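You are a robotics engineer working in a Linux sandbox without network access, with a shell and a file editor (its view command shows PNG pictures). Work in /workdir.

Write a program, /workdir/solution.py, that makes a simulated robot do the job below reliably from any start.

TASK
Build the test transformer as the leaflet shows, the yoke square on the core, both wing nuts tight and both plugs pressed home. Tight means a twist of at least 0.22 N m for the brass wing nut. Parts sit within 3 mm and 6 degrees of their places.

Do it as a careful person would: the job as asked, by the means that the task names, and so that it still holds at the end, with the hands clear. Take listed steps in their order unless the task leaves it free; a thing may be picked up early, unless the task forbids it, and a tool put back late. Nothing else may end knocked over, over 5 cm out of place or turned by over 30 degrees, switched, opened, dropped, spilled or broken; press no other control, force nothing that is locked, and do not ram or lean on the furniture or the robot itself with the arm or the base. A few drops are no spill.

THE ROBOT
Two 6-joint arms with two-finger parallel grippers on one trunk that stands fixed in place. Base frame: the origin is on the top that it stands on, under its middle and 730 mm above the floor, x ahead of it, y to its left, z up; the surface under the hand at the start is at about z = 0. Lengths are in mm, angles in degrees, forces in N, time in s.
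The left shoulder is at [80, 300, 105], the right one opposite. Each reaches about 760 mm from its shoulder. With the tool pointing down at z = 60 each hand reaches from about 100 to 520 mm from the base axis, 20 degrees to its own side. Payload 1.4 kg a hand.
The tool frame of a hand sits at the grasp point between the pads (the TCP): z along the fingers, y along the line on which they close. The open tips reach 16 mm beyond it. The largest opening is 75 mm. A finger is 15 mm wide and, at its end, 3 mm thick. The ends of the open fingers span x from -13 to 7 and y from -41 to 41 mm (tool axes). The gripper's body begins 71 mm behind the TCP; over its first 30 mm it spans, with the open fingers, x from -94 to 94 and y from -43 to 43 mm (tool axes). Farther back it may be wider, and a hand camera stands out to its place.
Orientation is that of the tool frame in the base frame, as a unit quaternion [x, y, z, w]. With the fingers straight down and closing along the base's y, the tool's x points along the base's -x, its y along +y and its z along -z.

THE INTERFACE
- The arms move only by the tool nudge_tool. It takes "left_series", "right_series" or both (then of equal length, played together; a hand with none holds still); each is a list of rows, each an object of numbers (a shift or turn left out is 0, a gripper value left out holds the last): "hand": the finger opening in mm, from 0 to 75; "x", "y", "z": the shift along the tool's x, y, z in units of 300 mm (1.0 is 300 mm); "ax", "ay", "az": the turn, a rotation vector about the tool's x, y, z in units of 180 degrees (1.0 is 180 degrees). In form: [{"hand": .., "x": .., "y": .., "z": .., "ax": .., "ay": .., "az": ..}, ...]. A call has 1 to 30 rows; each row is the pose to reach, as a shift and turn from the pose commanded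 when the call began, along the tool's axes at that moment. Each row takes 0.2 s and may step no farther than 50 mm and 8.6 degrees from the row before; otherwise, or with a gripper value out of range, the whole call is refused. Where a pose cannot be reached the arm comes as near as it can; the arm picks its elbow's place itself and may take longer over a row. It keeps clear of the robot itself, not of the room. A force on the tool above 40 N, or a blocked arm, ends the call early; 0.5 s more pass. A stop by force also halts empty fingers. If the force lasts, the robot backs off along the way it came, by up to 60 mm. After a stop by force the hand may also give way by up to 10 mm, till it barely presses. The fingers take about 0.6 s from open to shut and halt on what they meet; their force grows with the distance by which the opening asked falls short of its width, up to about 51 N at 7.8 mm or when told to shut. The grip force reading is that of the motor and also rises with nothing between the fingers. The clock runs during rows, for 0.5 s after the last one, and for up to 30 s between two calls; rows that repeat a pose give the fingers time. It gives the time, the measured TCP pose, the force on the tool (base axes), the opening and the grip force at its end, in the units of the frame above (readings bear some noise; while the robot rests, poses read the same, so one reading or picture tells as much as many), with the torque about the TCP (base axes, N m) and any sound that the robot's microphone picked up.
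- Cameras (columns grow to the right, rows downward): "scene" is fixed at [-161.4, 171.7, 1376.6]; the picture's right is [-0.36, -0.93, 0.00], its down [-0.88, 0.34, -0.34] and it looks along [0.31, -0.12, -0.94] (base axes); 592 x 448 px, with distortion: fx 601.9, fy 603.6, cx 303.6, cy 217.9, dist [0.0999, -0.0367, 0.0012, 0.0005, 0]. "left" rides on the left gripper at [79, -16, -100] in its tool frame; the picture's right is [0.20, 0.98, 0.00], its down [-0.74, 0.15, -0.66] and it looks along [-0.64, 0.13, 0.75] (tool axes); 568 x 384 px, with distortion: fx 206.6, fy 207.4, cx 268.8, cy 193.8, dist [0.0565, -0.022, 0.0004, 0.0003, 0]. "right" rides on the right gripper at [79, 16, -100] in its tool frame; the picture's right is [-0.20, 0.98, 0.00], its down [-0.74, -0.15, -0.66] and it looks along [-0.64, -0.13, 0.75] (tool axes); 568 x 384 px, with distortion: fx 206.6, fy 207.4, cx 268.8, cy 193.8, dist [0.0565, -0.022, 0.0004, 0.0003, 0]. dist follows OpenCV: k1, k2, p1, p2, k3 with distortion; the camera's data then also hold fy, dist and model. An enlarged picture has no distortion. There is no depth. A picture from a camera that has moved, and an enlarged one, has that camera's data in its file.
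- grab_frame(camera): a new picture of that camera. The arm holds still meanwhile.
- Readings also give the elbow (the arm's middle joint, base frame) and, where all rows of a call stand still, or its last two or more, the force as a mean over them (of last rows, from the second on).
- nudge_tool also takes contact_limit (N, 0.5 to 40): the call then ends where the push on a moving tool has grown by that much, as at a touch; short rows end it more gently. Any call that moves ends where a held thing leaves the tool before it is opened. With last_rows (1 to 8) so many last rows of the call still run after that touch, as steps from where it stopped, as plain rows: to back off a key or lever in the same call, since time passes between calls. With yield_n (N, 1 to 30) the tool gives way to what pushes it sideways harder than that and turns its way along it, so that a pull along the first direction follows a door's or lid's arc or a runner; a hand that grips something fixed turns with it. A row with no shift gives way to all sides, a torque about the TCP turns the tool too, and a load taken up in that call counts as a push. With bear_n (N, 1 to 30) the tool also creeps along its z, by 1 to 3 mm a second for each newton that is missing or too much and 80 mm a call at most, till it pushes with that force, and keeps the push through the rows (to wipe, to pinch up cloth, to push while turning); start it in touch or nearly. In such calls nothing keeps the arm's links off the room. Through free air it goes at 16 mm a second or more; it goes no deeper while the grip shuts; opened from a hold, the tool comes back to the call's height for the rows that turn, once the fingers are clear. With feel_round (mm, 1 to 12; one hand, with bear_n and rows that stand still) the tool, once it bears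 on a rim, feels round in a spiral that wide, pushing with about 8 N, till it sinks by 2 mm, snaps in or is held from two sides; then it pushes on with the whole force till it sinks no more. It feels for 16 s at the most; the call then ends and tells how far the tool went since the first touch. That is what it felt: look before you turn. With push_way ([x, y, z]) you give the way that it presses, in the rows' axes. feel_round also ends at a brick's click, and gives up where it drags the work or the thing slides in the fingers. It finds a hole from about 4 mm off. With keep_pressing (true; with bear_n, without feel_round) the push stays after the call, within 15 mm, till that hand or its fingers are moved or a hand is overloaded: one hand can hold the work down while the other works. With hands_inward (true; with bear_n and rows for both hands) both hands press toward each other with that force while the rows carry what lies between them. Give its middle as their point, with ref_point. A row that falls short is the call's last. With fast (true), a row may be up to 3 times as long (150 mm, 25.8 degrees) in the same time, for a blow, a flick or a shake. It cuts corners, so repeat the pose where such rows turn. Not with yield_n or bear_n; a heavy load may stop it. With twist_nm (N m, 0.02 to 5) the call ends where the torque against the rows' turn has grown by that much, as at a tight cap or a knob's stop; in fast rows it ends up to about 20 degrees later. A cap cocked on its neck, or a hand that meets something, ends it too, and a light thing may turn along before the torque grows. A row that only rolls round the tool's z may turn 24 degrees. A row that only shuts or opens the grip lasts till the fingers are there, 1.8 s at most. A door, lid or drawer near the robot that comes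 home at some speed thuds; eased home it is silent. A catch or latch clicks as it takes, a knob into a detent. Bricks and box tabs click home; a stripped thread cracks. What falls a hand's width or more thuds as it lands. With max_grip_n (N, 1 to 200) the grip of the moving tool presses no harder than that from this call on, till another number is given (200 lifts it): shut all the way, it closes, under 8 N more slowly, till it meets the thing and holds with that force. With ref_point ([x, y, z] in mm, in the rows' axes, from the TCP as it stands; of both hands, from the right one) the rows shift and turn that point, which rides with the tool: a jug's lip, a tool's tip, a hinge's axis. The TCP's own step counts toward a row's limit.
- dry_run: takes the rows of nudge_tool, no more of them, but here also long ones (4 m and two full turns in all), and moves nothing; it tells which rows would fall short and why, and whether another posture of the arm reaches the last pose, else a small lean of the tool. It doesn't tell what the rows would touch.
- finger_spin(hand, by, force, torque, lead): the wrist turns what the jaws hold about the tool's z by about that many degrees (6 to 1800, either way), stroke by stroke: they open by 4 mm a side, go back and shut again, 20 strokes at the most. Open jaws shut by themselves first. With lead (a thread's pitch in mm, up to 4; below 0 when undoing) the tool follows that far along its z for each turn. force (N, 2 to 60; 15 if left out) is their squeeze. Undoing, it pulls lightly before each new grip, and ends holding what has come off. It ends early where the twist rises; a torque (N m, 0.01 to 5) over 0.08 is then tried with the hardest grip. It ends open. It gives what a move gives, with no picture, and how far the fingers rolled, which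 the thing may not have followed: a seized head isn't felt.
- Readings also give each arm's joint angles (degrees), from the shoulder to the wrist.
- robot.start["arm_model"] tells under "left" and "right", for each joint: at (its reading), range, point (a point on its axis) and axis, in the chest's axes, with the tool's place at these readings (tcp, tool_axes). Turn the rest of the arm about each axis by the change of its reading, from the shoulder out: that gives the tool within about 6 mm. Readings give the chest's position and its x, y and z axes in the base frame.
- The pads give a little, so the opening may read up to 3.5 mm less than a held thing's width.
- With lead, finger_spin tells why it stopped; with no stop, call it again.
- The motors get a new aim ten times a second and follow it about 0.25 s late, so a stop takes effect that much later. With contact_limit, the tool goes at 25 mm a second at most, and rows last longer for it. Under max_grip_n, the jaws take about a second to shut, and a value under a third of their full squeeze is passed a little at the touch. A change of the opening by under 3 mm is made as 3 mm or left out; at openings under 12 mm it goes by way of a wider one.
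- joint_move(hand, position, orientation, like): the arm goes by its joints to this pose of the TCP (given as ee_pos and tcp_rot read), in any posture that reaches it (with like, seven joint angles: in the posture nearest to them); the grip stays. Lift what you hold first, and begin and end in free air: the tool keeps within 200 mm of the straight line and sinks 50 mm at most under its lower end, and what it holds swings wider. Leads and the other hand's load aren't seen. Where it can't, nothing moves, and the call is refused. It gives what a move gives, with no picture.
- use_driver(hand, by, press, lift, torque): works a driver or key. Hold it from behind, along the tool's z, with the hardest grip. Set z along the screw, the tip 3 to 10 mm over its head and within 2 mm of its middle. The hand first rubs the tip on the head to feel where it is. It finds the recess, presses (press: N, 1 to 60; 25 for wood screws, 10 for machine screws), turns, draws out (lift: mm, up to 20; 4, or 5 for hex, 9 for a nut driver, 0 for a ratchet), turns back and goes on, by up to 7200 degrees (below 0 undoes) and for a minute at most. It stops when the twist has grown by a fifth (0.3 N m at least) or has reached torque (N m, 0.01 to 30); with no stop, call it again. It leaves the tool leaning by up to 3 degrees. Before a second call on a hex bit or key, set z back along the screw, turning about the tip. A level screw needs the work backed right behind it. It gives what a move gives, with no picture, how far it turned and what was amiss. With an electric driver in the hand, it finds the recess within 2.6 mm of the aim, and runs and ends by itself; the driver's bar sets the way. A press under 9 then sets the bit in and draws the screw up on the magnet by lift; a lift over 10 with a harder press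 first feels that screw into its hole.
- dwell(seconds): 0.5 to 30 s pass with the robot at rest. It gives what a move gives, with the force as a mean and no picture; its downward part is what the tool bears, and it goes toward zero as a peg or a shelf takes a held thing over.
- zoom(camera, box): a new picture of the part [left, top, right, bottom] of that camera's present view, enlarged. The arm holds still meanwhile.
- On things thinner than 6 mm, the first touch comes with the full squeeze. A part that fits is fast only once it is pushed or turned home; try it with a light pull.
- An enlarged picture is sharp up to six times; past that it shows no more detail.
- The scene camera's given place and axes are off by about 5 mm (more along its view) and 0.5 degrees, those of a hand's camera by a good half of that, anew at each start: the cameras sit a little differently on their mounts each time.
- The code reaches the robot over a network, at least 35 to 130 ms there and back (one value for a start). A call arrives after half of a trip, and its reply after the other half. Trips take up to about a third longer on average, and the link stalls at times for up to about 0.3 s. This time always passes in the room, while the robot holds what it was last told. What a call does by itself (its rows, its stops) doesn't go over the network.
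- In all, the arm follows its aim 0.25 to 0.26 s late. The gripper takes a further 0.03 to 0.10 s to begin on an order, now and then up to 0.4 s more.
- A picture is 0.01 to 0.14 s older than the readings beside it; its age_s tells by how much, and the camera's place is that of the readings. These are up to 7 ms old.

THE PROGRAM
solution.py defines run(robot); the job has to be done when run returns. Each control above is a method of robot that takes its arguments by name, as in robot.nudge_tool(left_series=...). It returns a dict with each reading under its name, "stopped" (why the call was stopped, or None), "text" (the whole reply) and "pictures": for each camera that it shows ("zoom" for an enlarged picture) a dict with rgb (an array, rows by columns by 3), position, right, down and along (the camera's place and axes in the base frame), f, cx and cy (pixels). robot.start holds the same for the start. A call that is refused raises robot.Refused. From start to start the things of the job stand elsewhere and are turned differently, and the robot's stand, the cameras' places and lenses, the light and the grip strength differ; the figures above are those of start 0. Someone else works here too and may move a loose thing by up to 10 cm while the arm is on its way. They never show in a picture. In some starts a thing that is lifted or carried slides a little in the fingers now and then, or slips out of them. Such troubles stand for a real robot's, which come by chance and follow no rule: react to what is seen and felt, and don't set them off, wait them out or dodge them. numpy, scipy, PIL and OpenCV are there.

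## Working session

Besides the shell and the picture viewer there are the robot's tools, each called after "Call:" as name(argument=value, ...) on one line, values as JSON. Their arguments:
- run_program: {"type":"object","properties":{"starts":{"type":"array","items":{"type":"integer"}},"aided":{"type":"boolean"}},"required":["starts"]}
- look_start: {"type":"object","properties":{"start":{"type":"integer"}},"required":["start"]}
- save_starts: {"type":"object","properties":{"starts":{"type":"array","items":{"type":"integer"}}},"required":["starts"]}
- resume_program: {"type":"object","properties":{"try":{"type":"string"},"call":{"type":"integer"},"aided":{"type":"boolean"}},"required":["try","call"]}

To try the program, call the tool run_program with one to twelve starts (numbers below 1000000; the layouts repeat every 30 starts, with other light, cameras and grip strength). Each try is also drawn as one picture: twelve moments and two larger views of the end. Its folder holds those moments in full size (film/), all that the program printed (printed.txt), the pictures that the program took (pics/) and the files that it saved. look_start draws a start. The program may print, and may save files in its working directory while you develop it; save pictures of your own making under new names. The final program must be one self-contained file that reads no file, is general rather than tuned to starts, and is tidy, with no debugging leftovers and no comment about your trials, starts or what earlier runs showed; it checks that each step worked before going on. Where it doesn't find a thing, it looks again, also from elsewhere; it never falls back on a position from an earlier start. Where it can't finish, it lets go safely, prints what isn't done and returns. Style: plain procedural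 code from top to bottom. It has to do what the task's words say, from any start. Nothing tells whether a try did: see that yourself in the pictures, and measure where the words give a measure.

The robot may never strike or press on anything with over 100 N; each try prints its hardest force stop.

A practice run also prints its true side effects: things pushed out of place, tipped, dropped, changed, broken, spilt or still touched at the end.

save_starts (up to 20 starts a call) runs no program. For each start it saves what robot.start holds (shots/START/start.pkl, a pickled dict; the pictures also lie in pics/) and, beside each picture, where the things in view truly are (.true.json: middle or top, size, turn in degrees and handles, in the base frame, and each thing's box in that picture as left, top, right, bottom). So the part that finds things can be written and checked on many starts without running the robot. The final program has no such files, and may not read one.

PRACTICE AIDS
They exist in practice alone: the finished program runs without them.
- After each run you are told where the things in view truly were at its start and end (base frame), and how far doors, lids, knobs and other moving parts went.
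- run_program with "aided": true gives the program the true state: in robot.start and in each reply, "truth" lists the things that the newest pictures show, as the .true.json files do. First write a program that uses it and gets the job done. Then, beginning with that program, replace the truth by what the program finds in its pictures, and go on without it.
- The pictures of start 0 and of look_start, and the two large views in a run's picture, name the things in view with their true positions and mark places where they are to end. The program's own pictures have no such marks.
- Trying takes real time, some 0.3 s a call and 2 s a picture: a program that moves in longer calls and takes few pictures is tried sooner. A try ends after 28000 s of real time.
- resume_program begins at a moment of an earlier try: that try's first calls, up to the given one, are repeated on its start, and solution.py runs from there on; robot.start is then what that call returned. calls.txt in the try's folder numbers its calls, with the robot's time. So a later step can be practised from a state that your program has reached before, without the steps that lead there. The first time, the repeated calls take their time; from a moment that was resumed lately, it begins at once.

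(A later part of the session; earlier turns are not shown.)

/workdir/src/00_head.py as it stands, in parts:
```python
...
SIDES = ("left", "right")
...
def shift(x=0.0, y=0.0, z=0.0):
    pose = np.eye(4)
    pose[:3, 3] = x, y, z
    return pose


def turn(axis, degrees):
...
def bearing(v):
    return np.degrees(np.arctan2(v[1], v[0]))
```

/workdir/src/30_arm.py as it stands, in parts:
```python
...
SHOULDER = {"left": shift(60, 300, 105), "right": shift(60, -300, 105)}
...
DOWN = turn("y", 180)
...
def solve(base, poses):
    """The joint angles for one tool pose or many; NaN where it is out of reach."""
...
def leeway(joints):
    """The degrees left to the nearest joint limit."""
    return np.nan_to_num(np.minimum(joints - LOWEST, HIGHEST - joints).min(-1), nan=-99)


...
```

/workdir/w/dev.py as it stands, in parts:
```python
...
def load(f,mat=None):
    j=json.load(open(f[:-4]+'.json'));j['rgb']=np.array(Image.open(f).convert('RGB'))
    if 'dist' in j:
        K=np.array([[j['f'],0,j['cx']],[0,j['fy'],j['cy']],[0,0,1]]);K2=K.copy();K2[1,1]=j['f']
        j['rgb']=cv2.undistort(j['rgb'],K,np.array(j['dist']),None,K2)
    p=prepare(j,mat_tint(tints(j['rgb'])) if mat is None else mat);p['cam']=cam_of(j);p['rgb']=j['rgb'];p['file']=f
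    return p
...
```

```bash
cd /workdir && cat src/75_handle.py w/logger.py w/e4.py w/dev.py w/show.py w/t8.py w/fake.py
```

```text
# ---------------------------------------------------------------- taking and leaving parts

def park(side):
    return np.abs(S[side]["joints"] - PARKED[side]).max() < 3 or travel(side, PARKED[side])


def tips_height(tool):
    return apply(tool, [(6, 0, 16), (-5, 0, 16)])[:, 2].min()


def room_to_open(side, name, tool, width):
    """How wide the fingers may open round a part without touching its neighbours."""
    things = things_around(side, name)[1:]
    for opening in range(min(width + ROOMY, 75), width + NARROW, -2):
        balls = hand_balls(side, opening)
        if min(gap(balls, shift(0, 0, rise) @ tool, things) for rise in (0, 12, 30)) > (opening - width) / 2 - 2:
            return opening
    return width + NARROW


def rise(side, height, opening=None):
    """Lifts the tool straight up by that much, or as far as the arm allows."""
    tool = tool_at(side)
    heights = [h for h in np.arange(height, 0, -4.0) if leeway(joints_for(side, shift(0, 0, h) @ tool)) > 0.5]
    return glide(side, shift(0, 0, heights[0]) @ tool, 14, opening) if heights else "out of reach"


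def holding(side):
    """Whether the fingers are as far apart as the held part is wide."""
    arm = S[side]
    return bool(arm["holds"]) and -5 < arm["width"] - arm["held width"] < 3


def let_go(side, pose):
    """Opens the fingers a little, notes the part at this pose, and takes the hand up and away from it."""
    arm = S[side]
    name, arm["holds"] = arm["holds"], None
    open_to(side, room_to_open(side, name, tool_at(side), arm["held width"]))
    S["parts"][name]["pose"] = pose


def pick(side, name, grip, width):
    """Takes a part up with this grip, after a look from above and one from near. Tells whether it is held."""
    arm, part = S[side], S["parts"][name]
    planned, opening = part["pose"], room_to_open(side, name, part["pose"] @ grip, width)
    top = apply(planned, part["shape"]["corners"])[:, 2].max() - tips_height(planned @ grip)
    if not (park(other_side(side)) and travel(side, joints_for(side, shift(0, 0, min(60, top + 45)) @ planned @ grip), opening)):
        return False
    for unsure, height in ((5.0, top + 5), (2.0, 0)):
        if not see_part(side, name, unsure):
            part["pose"] = None
            return False
        distance, angle = apart(planned @ grip, part["pose"] @ grip)
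        if distance > 14 or angle > 14:
            return False
        tool = part["pose"] @ grip
        if glide(side, shift(0, 0, height) @ tool) if height else settle(side, tool, 0.6):
            rise(side, 40)
            return False
    closed = tool_at(side)
    send(side, [arm["aim"]] * 6, 0)
    print("   closed", name, arm["width"], "of", width)
    arm.update({"holds": name, "held width": width, "grip": inv(closed) @ part["pose"]})
    arm["grip"] = shift(0, (inv(grip) - arm["grip"])[1, 3]) @ arm["grip"]
    if not holding(side):
        let_go(side, part["pose"])
        rise(side, 50)
        return False
    part["pose"] = None
    rise(side, 45)
    return holding(side) and see_held(side)


def carry_to(side, pose):
    """Carries the held part to this pose in free air."""
    goal = joints_for(side, pose @ inv(S[side]["grip"]))
    return leeway(goal) > 0 and travel(side, goal) and holding(side) and see_held(side)


def put_down(side, pose):
    """Sets the held part on the mat, to take it anew."""
    arm = S[side]
    if not carry_to(side, shift(0, 0, 22) @ pose):
        return False
    glide(side, shift(0, 0, 4) @ pose @ inv(arm["grip"]))
    glide(side, shift(0, 0, -1.5) @ pose @ inv(arm["grip"]), 2)
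    let_go(side, pose)
    rise(side, 60)
    return True


def line_up(side, seat, height, within=0.45):
    """Brings the held part to this height over its seat on the stand, by eye. Gives the seat's pose."""
    arm = S[side]
    for look in range(5):
        stand = see_stand(side, seat[:3, 3] * (0.5, 0.5, 0) + (0, 0, 90), 115)
        if stand is None:
            return None
        goal = shift(0, 0, height) @ stand @ seat
        miss = to_six(inv(goal) @ tool_at(side) @ arm["grip"])
        print("   off by", miss.round(2))
        if norm(miss[:2]) < within and abs(miss[2]) < 1.2 and norm(miss[3:]) < 1.0:
            break
        if settle(side, goal @ inv(arm["grip"])):
            return None
    return stand @ seat


def lower_onto(side, name, seat, entry):
    """Threads the held part onto what stands in its way down, from the entry on, and lowers it to its seat."""
    arm = S[side]
    if not carry_to(side, shift(0, 0, entry + 14) @ stand_pose() @ seat):
        return False
    for attempt in range(8):
        goal = line_up(side, seat, entry + 3)
        if goal is None:
            return False
        depth = max(entry - 6, -1.5)
        glide(side, shift(0, 0, depth) @ goal @ inv(arm["grip"]), 2.5)
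        short = (tool_at(side) @ arm["grip"] - goal)[2, 3] - depth
        print("   peck short", round(short, 2), arm["force"], (tool_at(side) @ arm["grip"] - goal)[:2, 3].round(2))
        if short < 2.8:
            break
        glide(side, shift(0, 0, entry + 4) @ goal @ inv(arm["grip"]))
        if not (holding(side) and see_held(side)):
            return False
    else:
        return False
    if depth > 0:
        glide(side, shift(0, 0, -1.5) @ goal @ inv(arm["grip"]), 7)
    print("   down", (tool_at(side) @ arm["grip"] - goal)[:3, 3].round(2), arm["force"])
    let_go(side, goal)
    S["parts"][name]["seat"] = seat
    rise(side, max(entry + 15, 35))
    return True



# ---- development logging
import pickle, time, types, traceback
LOG = []
def logged(robot):
    out = types.SimpleNamespace(start=robot.start, Refused=robot.Refused)
    def wrap_(name):
        def f(**k):
            t = time.time(); c = time.process_time()
            r = getattr(robot, name)(**k)
            LOG.append(dict(name=name, args=k, reply={a: b for a, b in r.items() if a != 'pictures'},
                            pics={c: {a: b for a, b in p.items() if a != 'rgb'} for c, p in r.get('pictures', {}).items()},
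                            real=time.time() - t, cpu=c, aim={s: S[s].get('aim') for s in SIDES if s in S}, tag=S.get('tag')))
            return r
        return f
    for n in ('nudge_tool', 'zoom', 'grab_frame', 'dwell', 'joint_move', 'dry_run', 'finger_spin'):
        setattr(out, n, wrap_(n))
    return out
def save_log():
    pickle.dump(LOG, open('log.pkl', 'wb'))
np.set_printoptions(precision=2, suppress=True, linewidth=170)
def run(robot):
    begin(logged(robot))
    try:
        assert spot_stand()
        print(S['errors'][36:])
        P=[]
        for side in SIDES:
            s=1 if side=='left' else -1
            S['headroom']=185
            assert calibrate_arm(side)
            S['headroom']=95
            P+=survey(side,[(-50,130*s),(95,130*s),(95,270*s),(95,390*s),(-50,390*s),(-50,270*s)])
            park(side)
        for name in KINDS:
            if name!='stand' and 'rack' not in name: search(name,P)
        Q=lambda k:[turn('z',a) for a in range(0,360,k)]
        sp=sorted(['first spacer','second spacer'],key=lambda n:-S['parts'][n]['pose'][1,3])
        for name,seat,k,entry in[(sp[0],shift(0,42,54),90,66),(sp[1],shift(0,-42,54),90,66),('red coil',shift(0,42,62),360,58),('blue coil',shift(0,-42,62),360,58),('plate',shift(0,0,112),180,8),('yoke',shift(0,0,120),180,0),('bar',shift(0,0,146),180,22)]:
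            for it in range(4):
                if S['parts'][name]['pose'] is None: print('lost',name);return
                m,final=plan(name,np.array([stand_pose()@seat@q for q in Q(k)]),entry)
                side,g,w,goal=m;print('PLAN',name,side,final,'tilt %.0f'%np.degrees(np.arccos(-(goal@g)[2,2])),'call',len(LOG))
                if not pick(side,name,g,w):
                    if S[side]['holds']: return
                    continue
                if final:
                    if not lower_onto(side,name,inv(stand_pose())@goal,entry): return
                    break
                if not put_down(side,goal): return
            else: return
    except Exception: traceback.print_exc(file=__import__('sys').stdout)
    finally:
        save_log();pickle.dump({k:v for k,v in S.items() if k!='robot'},open('state.pkl','wb'))
import os
os.environ['OMP_NUM_THREADS']=os.environ['OPENBLAS_NUM_THREADS']='1'
import glob,json,pickle,sys
import numpy as np
from PIL import Image
np.set_printoptions(precision=2,suppress=True,linewidth=170)
for f in sorted(glob.glob('/workdir/src/*.py')): exec(compile(open(f).read(),f,'exec'))
def cam_of(j):
    T=np.eye(4);R=np.array([j['right'],j['down'],j['along']]).T
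    u,_,v=np.linalg.svd(R);T[:3,:3]=u@v;T[:3,3]=j['position'];return T
def load(f,mat=None):
    j=json.load(open(f[:-4]+'.json'));j['rgb']=np.array(Image.open(f).convert('RGB'))
    if 'dist' in j:
        K=np.array([[j['f'],0,j['cx']],[0,j['fy'],j['cy']],[0,0,1]]);K2=K.copy();K2[1,1]=j['f']
        j['rgb']=cv2.undistort(j['rgb'],K,np.array(j['dist']),None,K2)
    p=prepare(j,mat_tint(tints(j['rgb'])) if mat is None else mat);p['cam']=cam_of(j);p['rgb']=j['rgb'];p['file']=f
    return p
def overlay(pic,items,screens=(),scale=2,gap=4):
    im=cv2.resize(pic['rgb'],None,fx=scale,fy=scale,interpolation=cv2.INTER_CUBIC)
    for k,(shape,pose) in enumerate(items):
        others=[(s,p,-0.12) for j,(s,p) in enumerate(items) if j!=k]
        e=seen_edges(shape,pose,pic,[*screens,*others],gap=gap,most=3000)
        if not len(e): continue
        px,n=project_edges(e,pose,pic)
        pl,cl=find_steps(pic,px,n,2)
        ok=np.abs(pl).min(1)<1
        for u,o in zip(px,ok):
            cv2.circle(im,tuple(((u+.5)*scale*8-4).astype(int)),8,(0,255,0) if o else (255,0,255),-1,cv2.LINE_AA,3)
    return im
def tile(ims,cols,out):
    h=max(i.shape[0] for i in ims);w=max(i.shape[1] for i in ims)
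    S_=np.zeros((h*((len(ims)+cols-1)//cols),w*cols,3),np.uint8)
    for k,i in enumerate(ims): S_[k//cols*h:k//cols*h+i.shape[0],k%cols*w:k%cols*w+i.shape[1]]=i
    Image.fromarray(S_).save(out)
def ray(pic,u,cam=None):
    cam=pic['cam'] if cam is None else cam
    return cam[:3,3],cam[:3,:3]@np.r_[(np.array(u)-pic['middle'])/pic['f'],1]
def on_z(pic,u,z,cam=None):
    o,d=ray(pic,u,cam);return o+d*(z-o[2])/d[2]
def on_axis(pic,u,k,val,cam=None):
    o,d=ray(pic,u,cam);return o+d*(val-o[k])/d[k]
def tcp_of(r,side):
    T=shift(*r[side+'_ee_pos']);T[:3,:3]=Rotation.from_quat(r[side+'_tcp_rot']).as_matrix();return T
def zooms(run):
    L=pickle.load(open(run+'/log.pkl','rb'));last=None;Z=[]
    fs=sorted(glob.glob(run+'/pics/*zoom.png'))
    for e in L:
        if 'left_ee_pos' in e[2]: last=e[2]
        if e[0]=='zoom': Z.append((fs[len(Z)],e[1]['camera'],last))
    return Z
def rough_hand(w):
    B=[]
    for s in(1,-1):
        h=w/2
        B.append(np.array([(6,h,16),(-5,h,16),(6,h+3,16),(-5,h+3,16),(6,h,-60),(6,h+24,-60),(-75,h,-60),(-75,h+24,-60)])*(1,s,1))
    B.append(block((-94,10),(-62,62),(-85,-57)))
    return model(fill=B)
def fit_dims(build,names,x0,views,rounds=4,verbose=True,fixed=(),reach=3):
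    """views: list of dict(pic,pose,screens,doubt). ICP-like joint fit of dims and poses."""
    from scipy.spatial import cKDTree
    x=np.array(x0,float);free=[i for i,n in enumerate(names) if n not in fixed]
    for it in range(rounds):
        m=build(*x);ms=[]
        for i in free:
            y=x.copy();y[i]+=.1;ms.append(build(*y))
        H=np.eye(len(free))*1.;g=np.zeros(len(free))
        mets=[]
        for v in views:
            pic=v['pic'];f=refine(m,v['pose'],[pic],v['screens'],v['doubt'],reaches=(reach+1,reach,2));v['pose']=f['pose'];mets.append(f['met'])
            e=seen_edges(m,v['pose'],pic,v['screens'],gap=3,most=1500)
            if len(e)<10: continue
            px,n=project_edges(e,v['pose'],pic);pl,cl=find_steps(pic,px,n,reach)
            w=cl/(1+(pl/(reach*.4))**2)**2;b=np.arange(len(e)),w.argmax(1);w=w[b];r=np.where(w>1e-4,pl[b],0)
            Jp=edge_jacobian(e,v['pose'],pic,n);Jd=[]
            for m2 in ms:
                E=m2['edges'];key=lambda E:np.c_[E[:,:3],3*np.abs(E[:,3:6]),3*(E[:,6:9]+E[:,9:12])]
                _,k=cKDTree(key(E)).query(key(e));d=E[k,:3]-e[:,:3];d-=E[k,3:6]*(d*E[k,3:6]).sum(1)[:,None]
                d[norm(d)>.4]=0
                Jd.append((Jp[:,:3]*d).sum(1)/.1)
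            Jd=np.array(Jd).T
            A=Jp.T@(Jp*w[:,None])+2*np.linalg.inv(v['doubt']);Bm=Jp.T@(Jd*w[:,None])
            H+=Jd.T@(Jd*w[:,None])-Bm.T@np.linalg.solve(A,Bm);g+=Jd.T@(w*r)-Bm.T@np.linalg.solve(A,Jp.T@(w*r))
        x[free]+=np.linalg.solve(H,g)
        if verbose and it>=rounds-2: print('met %.2f'%np.mean(mets),' '.join('%s=%.2f'%a for a in zip(names,x)))
    print('sd',' '.join('%s=%.2f'%(names[i],s) for i,s in zip(free,np.sqrt(np.diag(np.linalg.inv(H))))))
    return x
def multi(shape,pose,pic,screens,doubt,n=25,seed=0,reaches=(20,12,8,5,3,2)):
    rng=np.random.default_rng(seed);best=None
    for k in range(n):
        p=pose@from_six(rng.multivariate_normal(np.zeros(6),doubt)*(k>0)*.7)
        f=refine(shape,p,[pic],screens,doubt,reaches=reaches,prior=pose)
        if best is None or f['met']>best['met']: best=f
    return best
def shots(run):
    """[(file, side, tag, log entry, last reply)]"""
    L=pickle.load(open(run+'/log.pkl','rb'));fs=sorted(glob.glob(run+'/pics/*zoom.png'));Z=[];last=None
    for e in L:
        if 'left_ee_pos' in e['reply']: last=e['reply']
        if e['name']=='zoom': Z.append((fs[len(Z)],e['args']['camera'],e['tag'],e,last))
    return Z
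def truth(n):
    th={}
    for cam in('scene','right','left'):
        for t in json.load(open(f'/workdir/shots/{n%30}/pics/000_{cam}.true.json'))['things']: th[t['name'],tuple(t['centre'])]=t
    return list(th.values())
def offset(n):
    t=[t for t in truth(n) if t['name']=='insulating plate'][0];return np.array(t['centre'][:2])-(280,335)
def start_of(n): return pickle.load(open(f'/workdir/shots/{n}/start.pkl','rb'))
import sys,glob,pickle
from PIL import Image,ImageDraw
run=sys.argv[1];cols=int(sys.argv[2]);ids=list(map(int,sys.argv[3:]))
L=pickle.load(open(run+'/log.pkl','rb'));fs=sorted(glob.glob(run+'/pics/*zoom.png'));Z=[i for i,e in enumerate(L) if e['name']=='zoom']
ims=[]
for i in ids:
    k=i if i<0 else next(k for k,z in enumerate(Z) if z>=i)
    im=Image.open(fs[k]).convert('RGB').resize((426,288));ImageDraw.Draw(im).text((3,3),str(Z[k]),fill=(255,0,255));ims.append(im)
S=Image.new('RGB',(426*cols,288*((len(ims)+cols-1)//cols)))
for k,im in enumerate(ims): S.paste(im,(k%cols*426,k//cols*288))
S.save('/workdir/w/a.png')
import sys; sys.path.insert(0,'/workdir/w')
import dev
from dev import *
import types,time
KIND={'fibre spacer':'spacer','red coil':'red coil','blue coil':'blue coil','insulating plate':'plate','iron yoke':'yoke','clamp bar':'bar','brass wing nut':'nut','bridging plug':'bridging plug','lamp plug':'lamp plug'}
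def world(n):
    begin(types.SimpleNamespace(start=start_of(n%30)));S['errors'][36:38]=offset(n)+(345,0);S['parts']['stand'].update(seat=EYE,pose=stand_pose());P=S['parts']
    for s in SIDES: S[s]['joints']=S[s]['aim']=PARKED[s]
    P['holder']['pose']=shift(*(offset(n)+(370,-335)),10);P['plate rack']['pose']=shift(*(offset(n)+(280,335)),10);P['bar rack']['pose']=shift(*(offset(n)+(455,270)),10)
    for t in sorted(truth(n),key=lambda t:-t['centre'][1]):
        if t['name'] not in KIND: continue
        kind=KIND[t['name']];name=[k for k in KINDS if KINDS[k]==kind and P[k]['pose'] is None][0];sh=SHAPES[kind]
        R=turn('z',t['yaw']+90)@(turn('y',t['tilt'])@turn('z',19.5*(kind=='nut')*(-1)**(n%2)) if t['tilt']>45 else EYE)
        pose=shift(*t['centre'])@R@shift(*-sh['corners'].mean(0));r=at_rest(kind,pose);P[name]['pose']=pose if r is None else r
def tl(T): return '%+.0f/%.0f'%(np.degrees(np.arccos(-T[2,2]))*np.sign(-T[2,0]),bearing(-T[:2,0]))
if __name__=='__main__':
  for n in map(int,sys.argv[1:]):
    world(n);P=S['parts'];line='';t0=time.time()
    Q=lambda k:[turn('z',a) for a in range(0,360,k)]
    for name,seat,k,entry in[('first spacer',shift(0,42,54),90,66),('second spacer',shift(0,-42,54),90,66),('red coil',shift(0,42,62),360,58),('blue coil',shift(0,-42,62),360,58),('plate',shift(0,0,112),180,8),('yoke',shift(0,0,120),180,0),('bar',shift(0,0,146),180,22),('first nut',shift(0,90,166),30,2),('second nut',shift(0,-90,166),30,2),('bridging plug',shift(-36.1,42,120),180,8),('lamp plug',shift(-36.1,-42,120),180,8)]:
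        goals=np.array([stand_pose()@seat@q for q in Q(k)]);line+=' | '+name.split()[-1 if 'first' in name or 'second' in name else 0][:3]
        for it in range(4*(P[name]['pose'] is not None)):
            m,final=plan(name,goals,entry)
            if m is None: line+=' NONE';break
            side,g,w,goal=m;line+=' %s %s>%s'%(side[0],tl(P[name]['pose']@g),tl(goal@g));P[name]['pose']=goal
            if final: break
        P[name]['pose']=goals[0]
    print(n,'%.0fs'%(time.time()-t0),line,flush=True)
"""kinematic dry run of solution.py: no pictures"""
import sys,pickle,json,types,time,os
os.environ['OMP_NUM_THREADS']=os.environ['OPENBLAS_NUM_THREADS']='1'
import numpy as np
G={};exec(compile(open('/workdir/solution.py').read(),'solution.py','exec'),G);globals().update(G)
def fake(n):
    st=pickle.load(open(f'/workdir/shots/{n}/start.pkl','rb'));th={}
    for cam in('scene','right','left'):
        for t in json.load(open(f'/workdir/shots/{n}/pics/000_{cam}.true.json'))['things']: th[t['name'],tuple(t['centre'])]=t
    st['truth']=list(th.values());P={}
    for s in SIDES:
        P[s]=shift(*st[s+'_ee_pos']);P[s][:3,:3]=Rotation.from_quat(st[s+'_tcp_rot']).as_matrix()
    T=[0]
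    def nudge_tool(**k):
        for s in SIDES:
            if s+'_series' in k:
                A=last=P[s]
                for r in k[s+'_series']:
                    P[s]=A@from_six([r[a]*300 for a in'xyz']+[r['a'+a]*180 for a in'xyz']);d=apart(last,P[s]);assert d[0]<=50 and d[1]<=8.6,d;last=P[s];T[0]+=.2
        T[0]+=.7;r=dict(st,stopped=None,pictures={})
        for s in SIDES: r[s+'_ee_pos']=P[s][:3,3];r[s+'_tcp_rot']=Rotation.from_matrix(P[s][:3,:3]).as_quat()
        return r
    def zoom(camera,box):
        C=P[camera]@S[camera]['read mount'];print(camera,'t %.1f'%T[0],S.get('tag'),box,C[:3,3].round(),S[camera]['joints'].round())
        return dict(pictures=dict(zoom=dict(rgb=np.zeros((384,568,3),np.uint8),f=400,cx=200,cy=200,position=C[:3,3],right=C[:3,0],down=C[:3,1],along=C[:3,2])))
    return types.SimpleNamespace(start=st,dwell=lambda seconds:nudge_tool(),nudge_tool=nudge_tool,zoom=zoom,Refused=Exception)
os.chdir('/tmp')
for n in sys.argv[1:]:
    t=time.time();run(fake(n));print('cpu',time.time()-t)
```

```bash
cd /workdir && ls runs | tail -20; ls runs/009_start0; ls start0 start0/pics; tail -40 runs/009_start0/printed.txt; cat shots/0/pics/000_scene.true.json | python3 -c "
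import json,sys
for t in json.load(sys.stdin)['things']: print(t)"
```

```text
005_start0
006_start0
007_start0
007_start5
007_start9
008_start1
008_start10
008_start12
008_start13
008_start17
008_start2
008_start20
008_start24
008_start3
008_start4
008_start6
008_start7
009_start0
009_start2
009_start7
calls.txt
film
film.png
log.pkl
pics
printed.txt
solution.py
state.pkl
start0:
pics

start0/pics:
000_left.json
000_left.png
000_right.json
000_right.png
000_scene.json
000_scene.png
   down [ 0.12 -0.08  0.11] [ 0.   1.  -0.2]
PLAN yoke left True tilt 15 call 440
 586.1 see yoke met 0.90 like 0.82 seen 1.00 n 215
 588.6 see yoke met 0.86 like 0.81 seen 1.00 n 233
   settled 3 [-0.11 -0.86 -1.04] 
   closed yoke 25.8 of 26
 598.7 held yoke met 0.95 like 0.78 seen 0.94 n 174
   moved in hand [-0.2 -0.1 -0.1  0.1  0.   0. ]
 603.6 held yoke met 0.86 like 0.80 seen 0.94 n 174
   moved in hand [-0.   0.   0.   0.1 -0.2 -0. ]
 603.6 stand met 0.94 like 0.55 seen 0.11 n 96
   off by [-1.74  3.31 -1.41  1.27  1.58  0.36]
   settled 3 [-1.29  1.76 -0.51] 
 609.4 stand met 0.88 like 0.48 seen 0.08 n 91
   off by [-1.67  1.91 -0.9   0.25  0.29  0.08]
   settled 3 [ 0.37 -0.44  2.82] 
 615.2 stand met 0.90 like 0.58 seen 0.09 n 92
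   off by [-0.01 -0.07  2.78 -0.12 -0.04  0.16]
   settled 3 [ 0.32 -0.33 -0.72] 
 620.9 stand met 0.93 like 0.27 seen 0.07 n 95
   off by [-0.49 -0.57 -1.09 -0.17  0.05 -0.04]
   settled 3 [-0.5   0.99 -0.23] 
 627.0 stand met 0.88 like 0.07 seen 0.04 n 95
   off by [-0.94  0.34  0.87 -0.06  0.   -0.01]
   settled 3 [ 0.08 -0.73 -0.82] 
   peck short 1.24 [ 3.4 -2.8 -1.3] [0.65 0.17]
   down [ 0.65  0.17 -0.26] [ 3.4 -2.8 -1.3]
PLAN bar left True tilt 25 call 487
 644.3 see bar met 0.93 like 0.86 seen 0.45 n 214
 646.5 see bar met 0.83 like 0.85 seen 0.52 n 229
   settled 3 [-0.68  0.02 -1.12] 
   closed bar 21.4 of 22
 656.4 held bar met 0.76 like 0.85 seen 0.65 n 195
   moved in hand [ 0.4  0.8  0.5 -1.8 -0.5  1.3]
 664.6 held bar met 0.87 like 0.53 seen 0.70 n 196
   moved in hand [-0.8 -1.  -1.5 -2.8  1.1  1. ]
 664.6 stand met 0.80 like 0.21 seen 0.02 n 59
   off by [-4.01  0.22  7.69 -1.49  2.57  1.05]
   settled 3 [ 0.11 -0.12 -0.64] 
 670.9 stand met 1.00 like 0.11 seen 0.01 n 23
{'name': 'fibre spacer', 'centre': [270.0, 175.0, 14.0], 'size': [48.0, 48.0, 8.0], 'yaw': -90.0, 'tilt': 0, 'foot_top_z': [10.0, 18.0], 'box': [220, 238, 247, 264]}
{'name': 'red coil', 'centre': [358.0, 192.0, 35.0], 'size': [56.0, 72.0, 50.0], 'yaw': -65.0, 'tilt': 0, 'foot_top_z': [10.0, 60.0], 'box': [193, 196, 229, 234]}
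{'name': 'fibre spacer', 'centre': [319.0, -221.0, 14.0], 'size': [48.0, 48.0, 8.0], 'yaw': 92.0, 'tilt': 0, 'foot_top_z': [10.0, 18.0], 'box': [366, 164, 393, 188]}
{'name': 'blue coil', 'centre': [422.0, -224.0, 35.0], 'size': [56.0, 72.0, 50.0], 'yaw': 139.0, 'tilt': 0, 'foot_top_z': [10.0, 60.0], 'box': [349, 120, 384, 155]}
{'name': 'insulating plate', 'centre': [280.0, 335.0, 25.0], 'size': [136.0, 48.0, 6.0], 'yaw': -90.0, 'tilt': 0, 'foot_top_z': [22.0, 28.0], 'box': [134, 250, 197, 290]}
{'name': 'iron yoke', 'centre': [380.0, 335.0, 23.0], 'size': [110.0, 26.0, 26.0], 'yaw': -86.0, 'tilt': 0, 'foot_top_z': [10.0, 36.0], 'box': [141, 218, 175, 242]}
{'name': 'clamp bar', 'centre': [455.0, 270.0, 26.0], 'size': [204.0, 22.0, 8.0], 'yaw': -90.0, 'tilt': 0, 'foot_top_z': [22.0, 30.0], 'box': [155, 175, 212, 202]}
{'name': 'brass wing nut', 'centre': [327.0, -280.0, 18.0], 'size': [34.0, 15.0, 20.0], 'yaw': 179.0, 'tilt': 90, 'foot_top_z': [10.0, 25.0], 'box': [394, 159, 405, 172]}
{'name': 'brass wing nut', 'centre': [270.0, -340.0, 20.0], 'size': [34.0, 15.0, 20.0], 'yaw': -60.0, 'tilt': 0, 'foot_top_z': [10.0, 30.0], 'box': [428, 170, 438, 182]}
{'name': 'bridging plug', 'centre': [415.0, -301.0, 17.0], 'size': [32.0, 13.0, 41.0], 'yaw': -35.0, 'tilt': 90, 'foot_top_z': [10.0, 23.0], 'box': [384, 126, 403, 141]}
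{'name': 'lamp plug', 'centre': [492.0, -114.0, 17.0], 'size': [32.0, 13.0, 49.0], 'yaw': 30.0, 'tilt': 90, 'foot_top_z': [10.0, 23.0], 'box': [304, 124, 320, 140]}
{'name': 'black measuring lead', 'centre': [461.0, 472.0, 2.0], 'corners': [[563.0, 458.0, 7.0], [563.0, 486.0, 7.0], [369.0, 483.0, 2.0], [369.0, 462.0, 2.0]], 'top_z': 7.0, 'box': [72, 185, 106, 262]}
{'name': 'yellow measuring lead', 'centre': [462.0, -472.0, 2.0], 'corners': [[563.0, -486.0, 7.0], [563.0, -458.0, 7.0], [374.0, -460.0, 2.0], [374.0, -482.0, 2.0]], 'top_z': 7.0}
{'name': 'transformer leaflet', 'centre': [645.0, 228.0, 133.0], 'size': [420.0, 193.0, 265.0], 'yaw': -90.0, 'tilt': 0, 'foot_top_z': [0.0, 265.0], 'box': [32, 15, 256, 187]}
{'name': 'red measuring lead', 'centre': [461.0, 525.0, 2.0], 'corners': [[563.0, 511.0, 7.0], [563.0, 539.0, 7.0], [368.0, 536.0, 2.0], [369.0, 514.0, 2.0]], 'top_z': 7.0, 'box': [50, 192, 84, 270]}
{'name': 'blue measuring lead', 'centre': [461.0, -525.0, 2.0], 'corners': [[563.0, -539.0, 7.0], [563.0, -511.0, 7.0], [370.0, -515.0, 2.0], [369.0, -536.0, 2.0]], 'top_z': 7.0, 'box': [452, 58, 469, 86]}
```

View /workdir/start0/pics/000_scene.png

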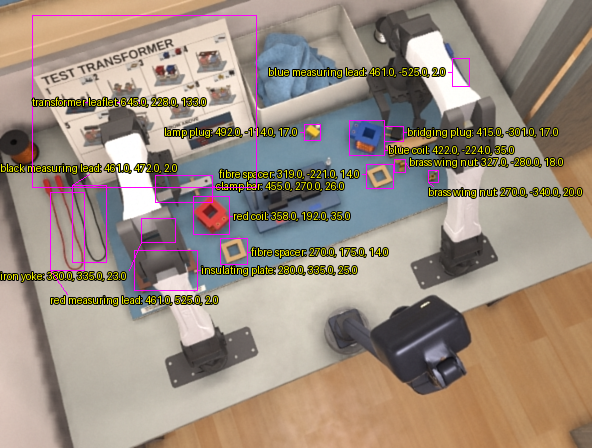

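```bash
cd /workdir && ls runs/009_start0/film; cat runs/009_start0/calls.txt | tail -5; ls w/*.png; head -c 1500 runs/009_start0/calls.txt
```

```text
00_0s.png
01_23s.png
02_49s.png
03_106s.png
04_132s.png
05_169s.png
06_224s.png
07_281s.png
08_348s.png
09_440s.png
10_548s.png
11_671s.png
505 667.8 s nudge_tool
506 668.8 s nudge_tool
507 669.9 s nudge_tool
508 670.9 s nudge_tool
509 671.0 s zoom
w/a.png
w/b.png
1 0.1 s zoom
2 4.7 s nudge_tool
3 4.8 s zoom
4 4.9 s zoom
5 5.7 s zoom
6 7.8 s nudge_tool
7 7.9 s zoom
8 10.8 s nudge_tool
9 10.9 s zoom
10 13.7 s nudge_tool
11 13.8 s zoom
12 16.5 s nudge_tool
13 16.6 s zoom
14 18.5 s nudge_tool
15 18.6 s zoom
16 20.5 s nudge_tool
17 20.6 s zoom
18 22.7 s nudge_tool
19 22.8 s zoom
20 24.7 s nudge_tool
21 24.8 s zoom
22 29.3 s nudge_tool
23 32.5 s nudge_tool
24 32.7 s zoom
25 32.8 s zoom
26 33.6 s zoom
27 35.8 s nudge_tool
28 35.9 s zoom
29 38.9 s nudge_tool
30 39.0 s zoom
31 42.4 s nudge_tool
32 42.5 s zoom
33 44.8 s nudge_tool
34 44.9 s zoom
35 46.7 s nudge_tool
36 46.9 s zoom
37 48.7 s nudge_tool
38 48.8 s zoom
39 50.9 s nudge_tool
40 51.0 s zoom
41 53.1 s nudge_tool
42 53.2 s zoom
43 58.5 s nudge_tool
44 91.3 s nudge_tool
45 91.5 s zoom
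46 93.6 s nudge_tool
47 93.7 s zoom
48 95.5 s nudge_tool
49 96.5 s nudge_tool
50 98.6 s nudge_tool
51 100.4 s nudge_tool
52 100.5 s zoom
53 105.6 s nudge_tool
54 105.7 s zoom
55 106.1 s zoom
56 107.6 s nudge_tool
57 108.6 s nudge_tool
58 109.7 s nudge_tool
59 110.7 s nudge_tool
60 111.7 s nudge_tool
61 111.8 s zoom
62 113.2 s nudge_tool
63 114.2 s nudge_tool
64 115.3 s nudge_tool
65 116.3 s nudge_tool
66 117.3 s nudge_tool
67 117.5 s zoom
68 118.8 s nudge_tool
69 119.9 s nudge_tool
70 120.9 s nudge_tool
71 122.0 s nudge_tool
72 123.0 s nudge_tool
73 123.1 s zoom
74 124.5 s nudge_tool
75 125.5 s nudge_tool
76 126.5 s nudge_tool
77 127.6 s nudge_tool
78 128.6 s nudge_tool
79 128.7 s zoom
80 130.1 s nudge_too
```

View /workdir/runs/009_start0/film.png

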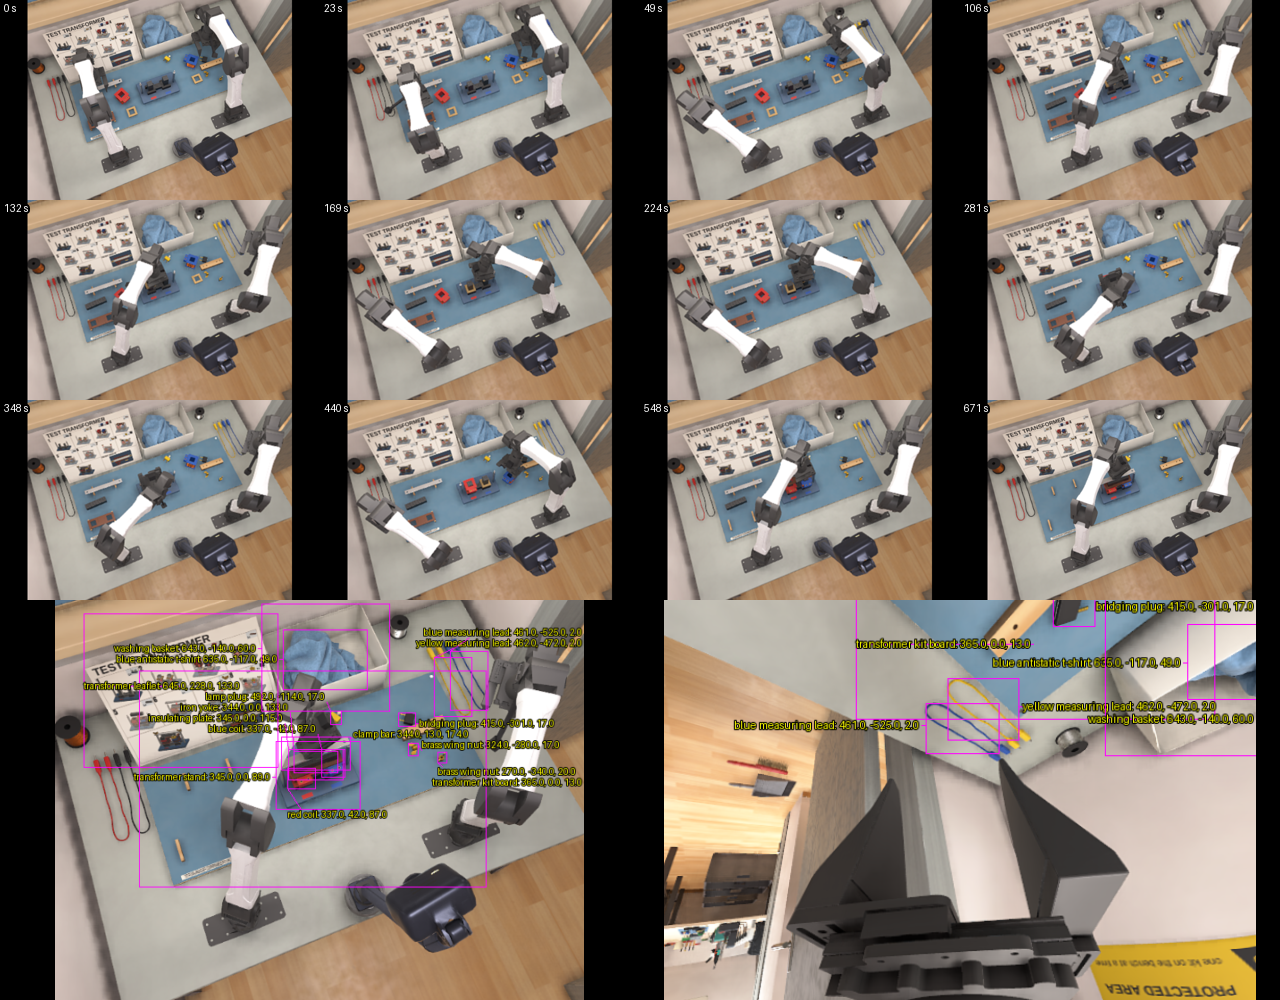

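```bash
cd /workdir && cat > w/t9.py <<'E'
import sys; sys.path.insert(0,'/workdir/w')
from dev import *
for dx in (0,-50):
  for dy in (-100,-50,0,50,100):
    line='%4d %4d '%(dx,dy)
    for nm,p,zs in(('studL',(0,90),(170,178,190)),('studR',(0,-90),(170,178,190)),('plugL',(-36,42),(135,150)),('plugR',(-36,-42),(135,150))):
      line+=' | '+nm
      for side in SIDES:
        line+=' '+side[0]+':'
        for z in zs:
            t=np.array([345+dx+p[0],dy+p[1],z]);h=bearing(t-SHOULDER[side][:3,3]);ok=None
            for tilt in range(-10,60):
                if min(leeway(solve(SHOULDER[side],shift(*t)@turn('z',h)@turn('y',-tilt)@DOWN@turn('z',r))) for r in(0,))>0: ok=tilt;break
            line+='%s,'%ok
    print(line)
E
python3 w/t9.py
```

```text
   0 -100  | studL l:13,14,16, r:11,12,14, | studR l:39,40,41, r:1,3,6, | plugL l:9,11, r:-2,1, | plugR l:22,24, r:-7,-4,
   0  -50  | studL l:8,10,12, r:16,17,19, | studR l:30,31,33, r:3,4,7, | plugL l:4,6, r:2,5, | plugR l:14,16, r:-4,-1,
   0    0  | studL l:5,7,9, r:22,23,25, | studR l:22,23,25, r:5,7,9, | plugL l:-1,2, r:7,10, | plugR l:7,10, r:-1,2,
   0   50  | studL l:3,4,7, r:30,31,33, | studR l:16,17,19, r:8,10,12, | plugL l:-4,-1, r:14,16, | plugR l:2,5, r:4,6,
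   0  100  | studL l:1,3,6, r:39,40,41, | studR l:11,12,14, r:13,14,16, | plugL l:-7,-4, r:22,24, | plugR l:-2,1, r:9,11,
 -50 -100  | studL l:9,10,12, r:7,8,11, | studR l:34,35,37, r:-1,1,4, | plugL l:5,8, r:-6,-2, | plugR l:17,19, r:-10,-7,
 -50  -50  | studL l:5,6,9, r:12,13,15, | studR l:25,26,28, r:0,2,4, | plugL l:0,3, r:-1,1, | plugR l:10,12, r:-8,-5,
 -50    0  | studL l:2,4,6, r:17,19,20, | studR l:17,19,20, r:2,4,6, | plugL l:-4,-1, r:4,6, | plugR l:4,6, r:-4,-1,
 -50   50  | studL l:0,2,4, r:25,26,28, | studR l:12,13,15, r:5,6,9, | plugL l:-8,-5, r:10,12, | plugR l:-1,1, r:0,3,
 -50  100  | studL l:-1,1,4, r:34,35,37, | studR l:7,8,11, r:9,10,12, | plugL l:-10,-7, r:17,19, | plugR l:-6,-2, r:5,8,
```

```bash
cd /workdir && for s in 0 2 7; do echo == $s; grep -E "PLAN|peck|down|STOP" runs/009_start$s/printed.txt | cut -c1-110; done; cat w/lag.py; cat w/stiff3.py
```

```text
== 0
PLAN first spacer left True tilt 10 call 43
   peck short 0.86 [ 1.  -0.9  0.8] [ 0.66 -0.59]
   down [ 0.62 -0.51 -0.39] [ 1.9 -3.   1.3]
PLAN second spacer right True tilt 15 call 88
   peck short 5.48 [2.  1.9 2.3] [-1.97 -0.71]
   peck short 3.59 [0.4 0.9 2.8] [0.24 1.36]
   peck short 1.08 [0.2 1.5 1.4] [0.06 1.34]
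   down [0.25 1.74 2.35] [1.8 2.  1.8]
PLAN red coil left True tilt 60 call 178
   peck short 3.14 [ 0.  -1.1 -1.7] [1.06 0.71]
   peck short 3.07 [-0.3 -1.  -1.2] [-0.14  0.01]
   peck short 4.44 [ 0.5 -2.7 -0.6] [0.17 0.01]
   peck short 5.03 [-1.1 -1.5 -0.5] [ 1.28 -0.38]
   peck short 1.7 [ 0.  -0.2 -2.5] [ 0.06 -0.03]
   down [1.55 1.16 0.77] [-1.1  1.2 -0.8]
PLAN blue coil right False tilt 25 call 314
PLAN blue coil left True tilt 50 call 330
   peck short 4.43 [-0.6 -1.  -1.5] [ 0.72 -0.74]
   peck short -0.6 [ 1.3 -2.4 -2.7] [-0.08  0.48]
   down [0.94 0.65 2.66] [-0.2 -1.4 -1.5]
PLAN plate left True tilt 15 call 395
   peck short 0.27 [ 1.9 -2.8  1. ] [ 0.03 -0.45]
   down [ 0.12 -0.08  0.11] [ 0.   1.  -0.2]
PLAN yoke left True tilt 15 call 440
   peck short 1.24 [ 3.4 -2.8 -1.3] [0.65 0.17]
   down [ 0.65  0.17 -0.26] [ 3.4 -2.8 -1.3]
PLAN bar left True tilt 25 call 487
== 2
PLAN first spacer left True tilt 15 call 43
   peck short 4.85 [ 0.3 -0.5  1.4] [ 1.46 -0.48]
   peck short 1.74 [ 2.1  0.  -0.5] [ 0.17 -0.88]
   down [-0.08 -1.06  1.36] [0.1 0.1 1.7]
PLAN second spacer right True tilt 20 call 119
   peck short 0.11 [2.6 2.  0.5] [2.38 1.72]
   down [2.06 1.71 2.51] [1.2 1.5 1.1]
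PLAN red coil left True tilt 60 call 168
   peck short 6.92 [-0.6 -1.3  0. ] [ 2.34 -3.65]
   peck short 6.21 [-0.8 -0.9  1.2] [ 1.55 -1.41]
   peck short 5.63 [-0.1 -1.2 -0.6] [ 1.08 -1.13]
   peck short 5.02 [-0.8 -0.7 -1.6] [ 0.86 -0.31]
   peck short 4.69 [ 0.3 -1.6  0.3] [ 0.17 -0.61]
   peck short 5.06 [-1.3 -0.3 -0.1] [0.71 0.1 ]
   peck short 5.03 [-0.7 -0.8  0.9] [ 0.08 -0.59]
   peck short 1.64 [-0.4 -0.5  0. ] [0.   0.33]
   down [0.45 1.29 2.72] [-2.6  1.5 -0.7]
PLAN blue coil right True tilt 60 call 322
   peck short 3.08 [-0.6  1.6 -1.1] [ 0.48 -0.25]
   peck short 4.06 [-0.1  1.9 -0.1] [0.52 0.24]
   peck short 4.28 [ 1.1  0.7 -0.3] [0.48 0.77]
   peck short 2.03 [ 0.7  2.1 -2.2] [-0.35 -0.52]
   down [-0.04 -1.08  1.99] [-1.6 -0.6 -0.1]
PLAN plate left True tilt 20 call 462
   peck short 1.63 [ 0.6 -0.8  0.3] [0.3  0.02]
   down [ 0.03 -0.11 -0.38] [ 0.9 -1.1  2. ]
PLAN yoke left True tilt 20 call 510
   peck short 2.88 [ 0.5 -1.4 -4. ] [ 0.98 -0.51]
   peck short 1.5 [ 1.1 -0.4 -3.3] [ 0.95 -0.82]
   down [ 0.95 -0.82  0.  ] [ 1.1 -0.4 -3.3]
PLAN bar left True tilt 30 call 565
== 7
PLAN first spacer left True tilt 15 call 43
   peck short 1.49 [ 0.6 -0.6  1.4] [ 0.82 -0.54]
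   down [ 1.2  -1.32 -0.08] [ 0.9 -0.1  0.4]
PLAN second spacer right True tilt 20 call 83
   peck short 3.56 [1.8 1.6 1.2] [-0.1   0.39]
   peck short 3.07 [1.  0.8 1.2] [-0.25  0.28]
   peck short -1.86 [1.5 1.9 1.2] [-0.36  0.55]
   down [-0.69  1.23 -0.01] [2.3 2.3 1.9]
PLAN red coil left False tilt 0 call 198
PLAN red coil left True tilt 60 call 216
   STOPPED stopped in row 10 (left hand): the held thing left the tool; the commanded pose is now the measured
import sys; sys.path.insert(0,'/workdir/w')
from dev import *
L=pickle.load(open(sys.argv[1]+'/log.pkl','rb'));a,b=int(sys.argv[2]),int(sys.argv[3])
N=[(i,e) for i,e in enumerate(L) if e['name']=='nudge_tool']
prev=None
for (i,e) in N:
    side='left' if 'left_series' in e['args'] else 'right'
    if i+1>=len(L): break
    aim=L[i+1]['aim'][side];q=solve(SHOULDER[side],tcp_of(e['reply'],side))
    if a<=i<b: print(i,side[0],len(e['args'][side+'_series']),'daim',aim-e['aim'][side],'dq',q-prev,'aim-q',aim-q)
    prev=q
import sys; sys.path.insert(0,'/workdir/w')
sys.argv=sys.argv[:1]
from stiff import *
K=np.radians([80,80,80,10,10,10]);rows=[]
for run in('runs/009_start0','runs/009_start2','runs/009_start7'):
  L=pickle.load(open(run+'/log.pkl','rb'));st=start_of(int(run.split('start')[-1])%30)
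  for side in SIDES:
    C=tcp_of(st,side);prev=solve(SHOULDER[side],C);T={a:np.array([[-.2]*6,[.2]*6]) for a in(.1,.2,.35,.6,1)}
    for e in L:
        if e['name']!='nudge_tool' or side+'_series' not in e['args']: continue
        R=e['args'][side+'_series'];A=np.array([solve(SHOULDER[side],C@from_six([r[a]*300 for a in'xyz']+[r['a'+a]*180 for a in'xyz'])) for r in R]);r=R[-1];C=C@from_six([r[a]*300 for a in'xyz']+[r['a'+a]*180 for a in'xyz'])
        if e['reply']['stopped']: break
        q=solve(SHOULDER[side],tcp_of(e['reply'],side));w=round(e['reply'][side+'_grip_width']);d=q-prev;prev=q
        if w in(55,56,26,21): continue
        res=A[-1]-q;last=A[-1]-A[max(len(A)-5,0)] if len(A)>4 else d
        for j in range(6):
            if abs(last[j])>.25 and abs(d[j])>.25 and len(R)>2:
                k=int(last[j]>0);rows.append([j,len(R)>8,abs(last[j]),res[j]*np.sign(last[j]),res[j]]+[res[j]-T[a][k,j] for a in T])
                for a in T: T[a][k,j]+=a*(res[j]-T[a][k,j])
rows=np.array(rows);mad=lambda x:1.48*np.median(np.abs(x),0)
for j in range(6):
    r=rows[rows[:,0]==j];print(j,len(r),'raw+ema sd',mad(r[:,4:]),'band by speed',[round(float(np.median(r[(r[:,2]>a)&(r[:,2]<=b),3])),2) for a,b in((0,.7),(.7,2),(2,5),(5,99))])
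```

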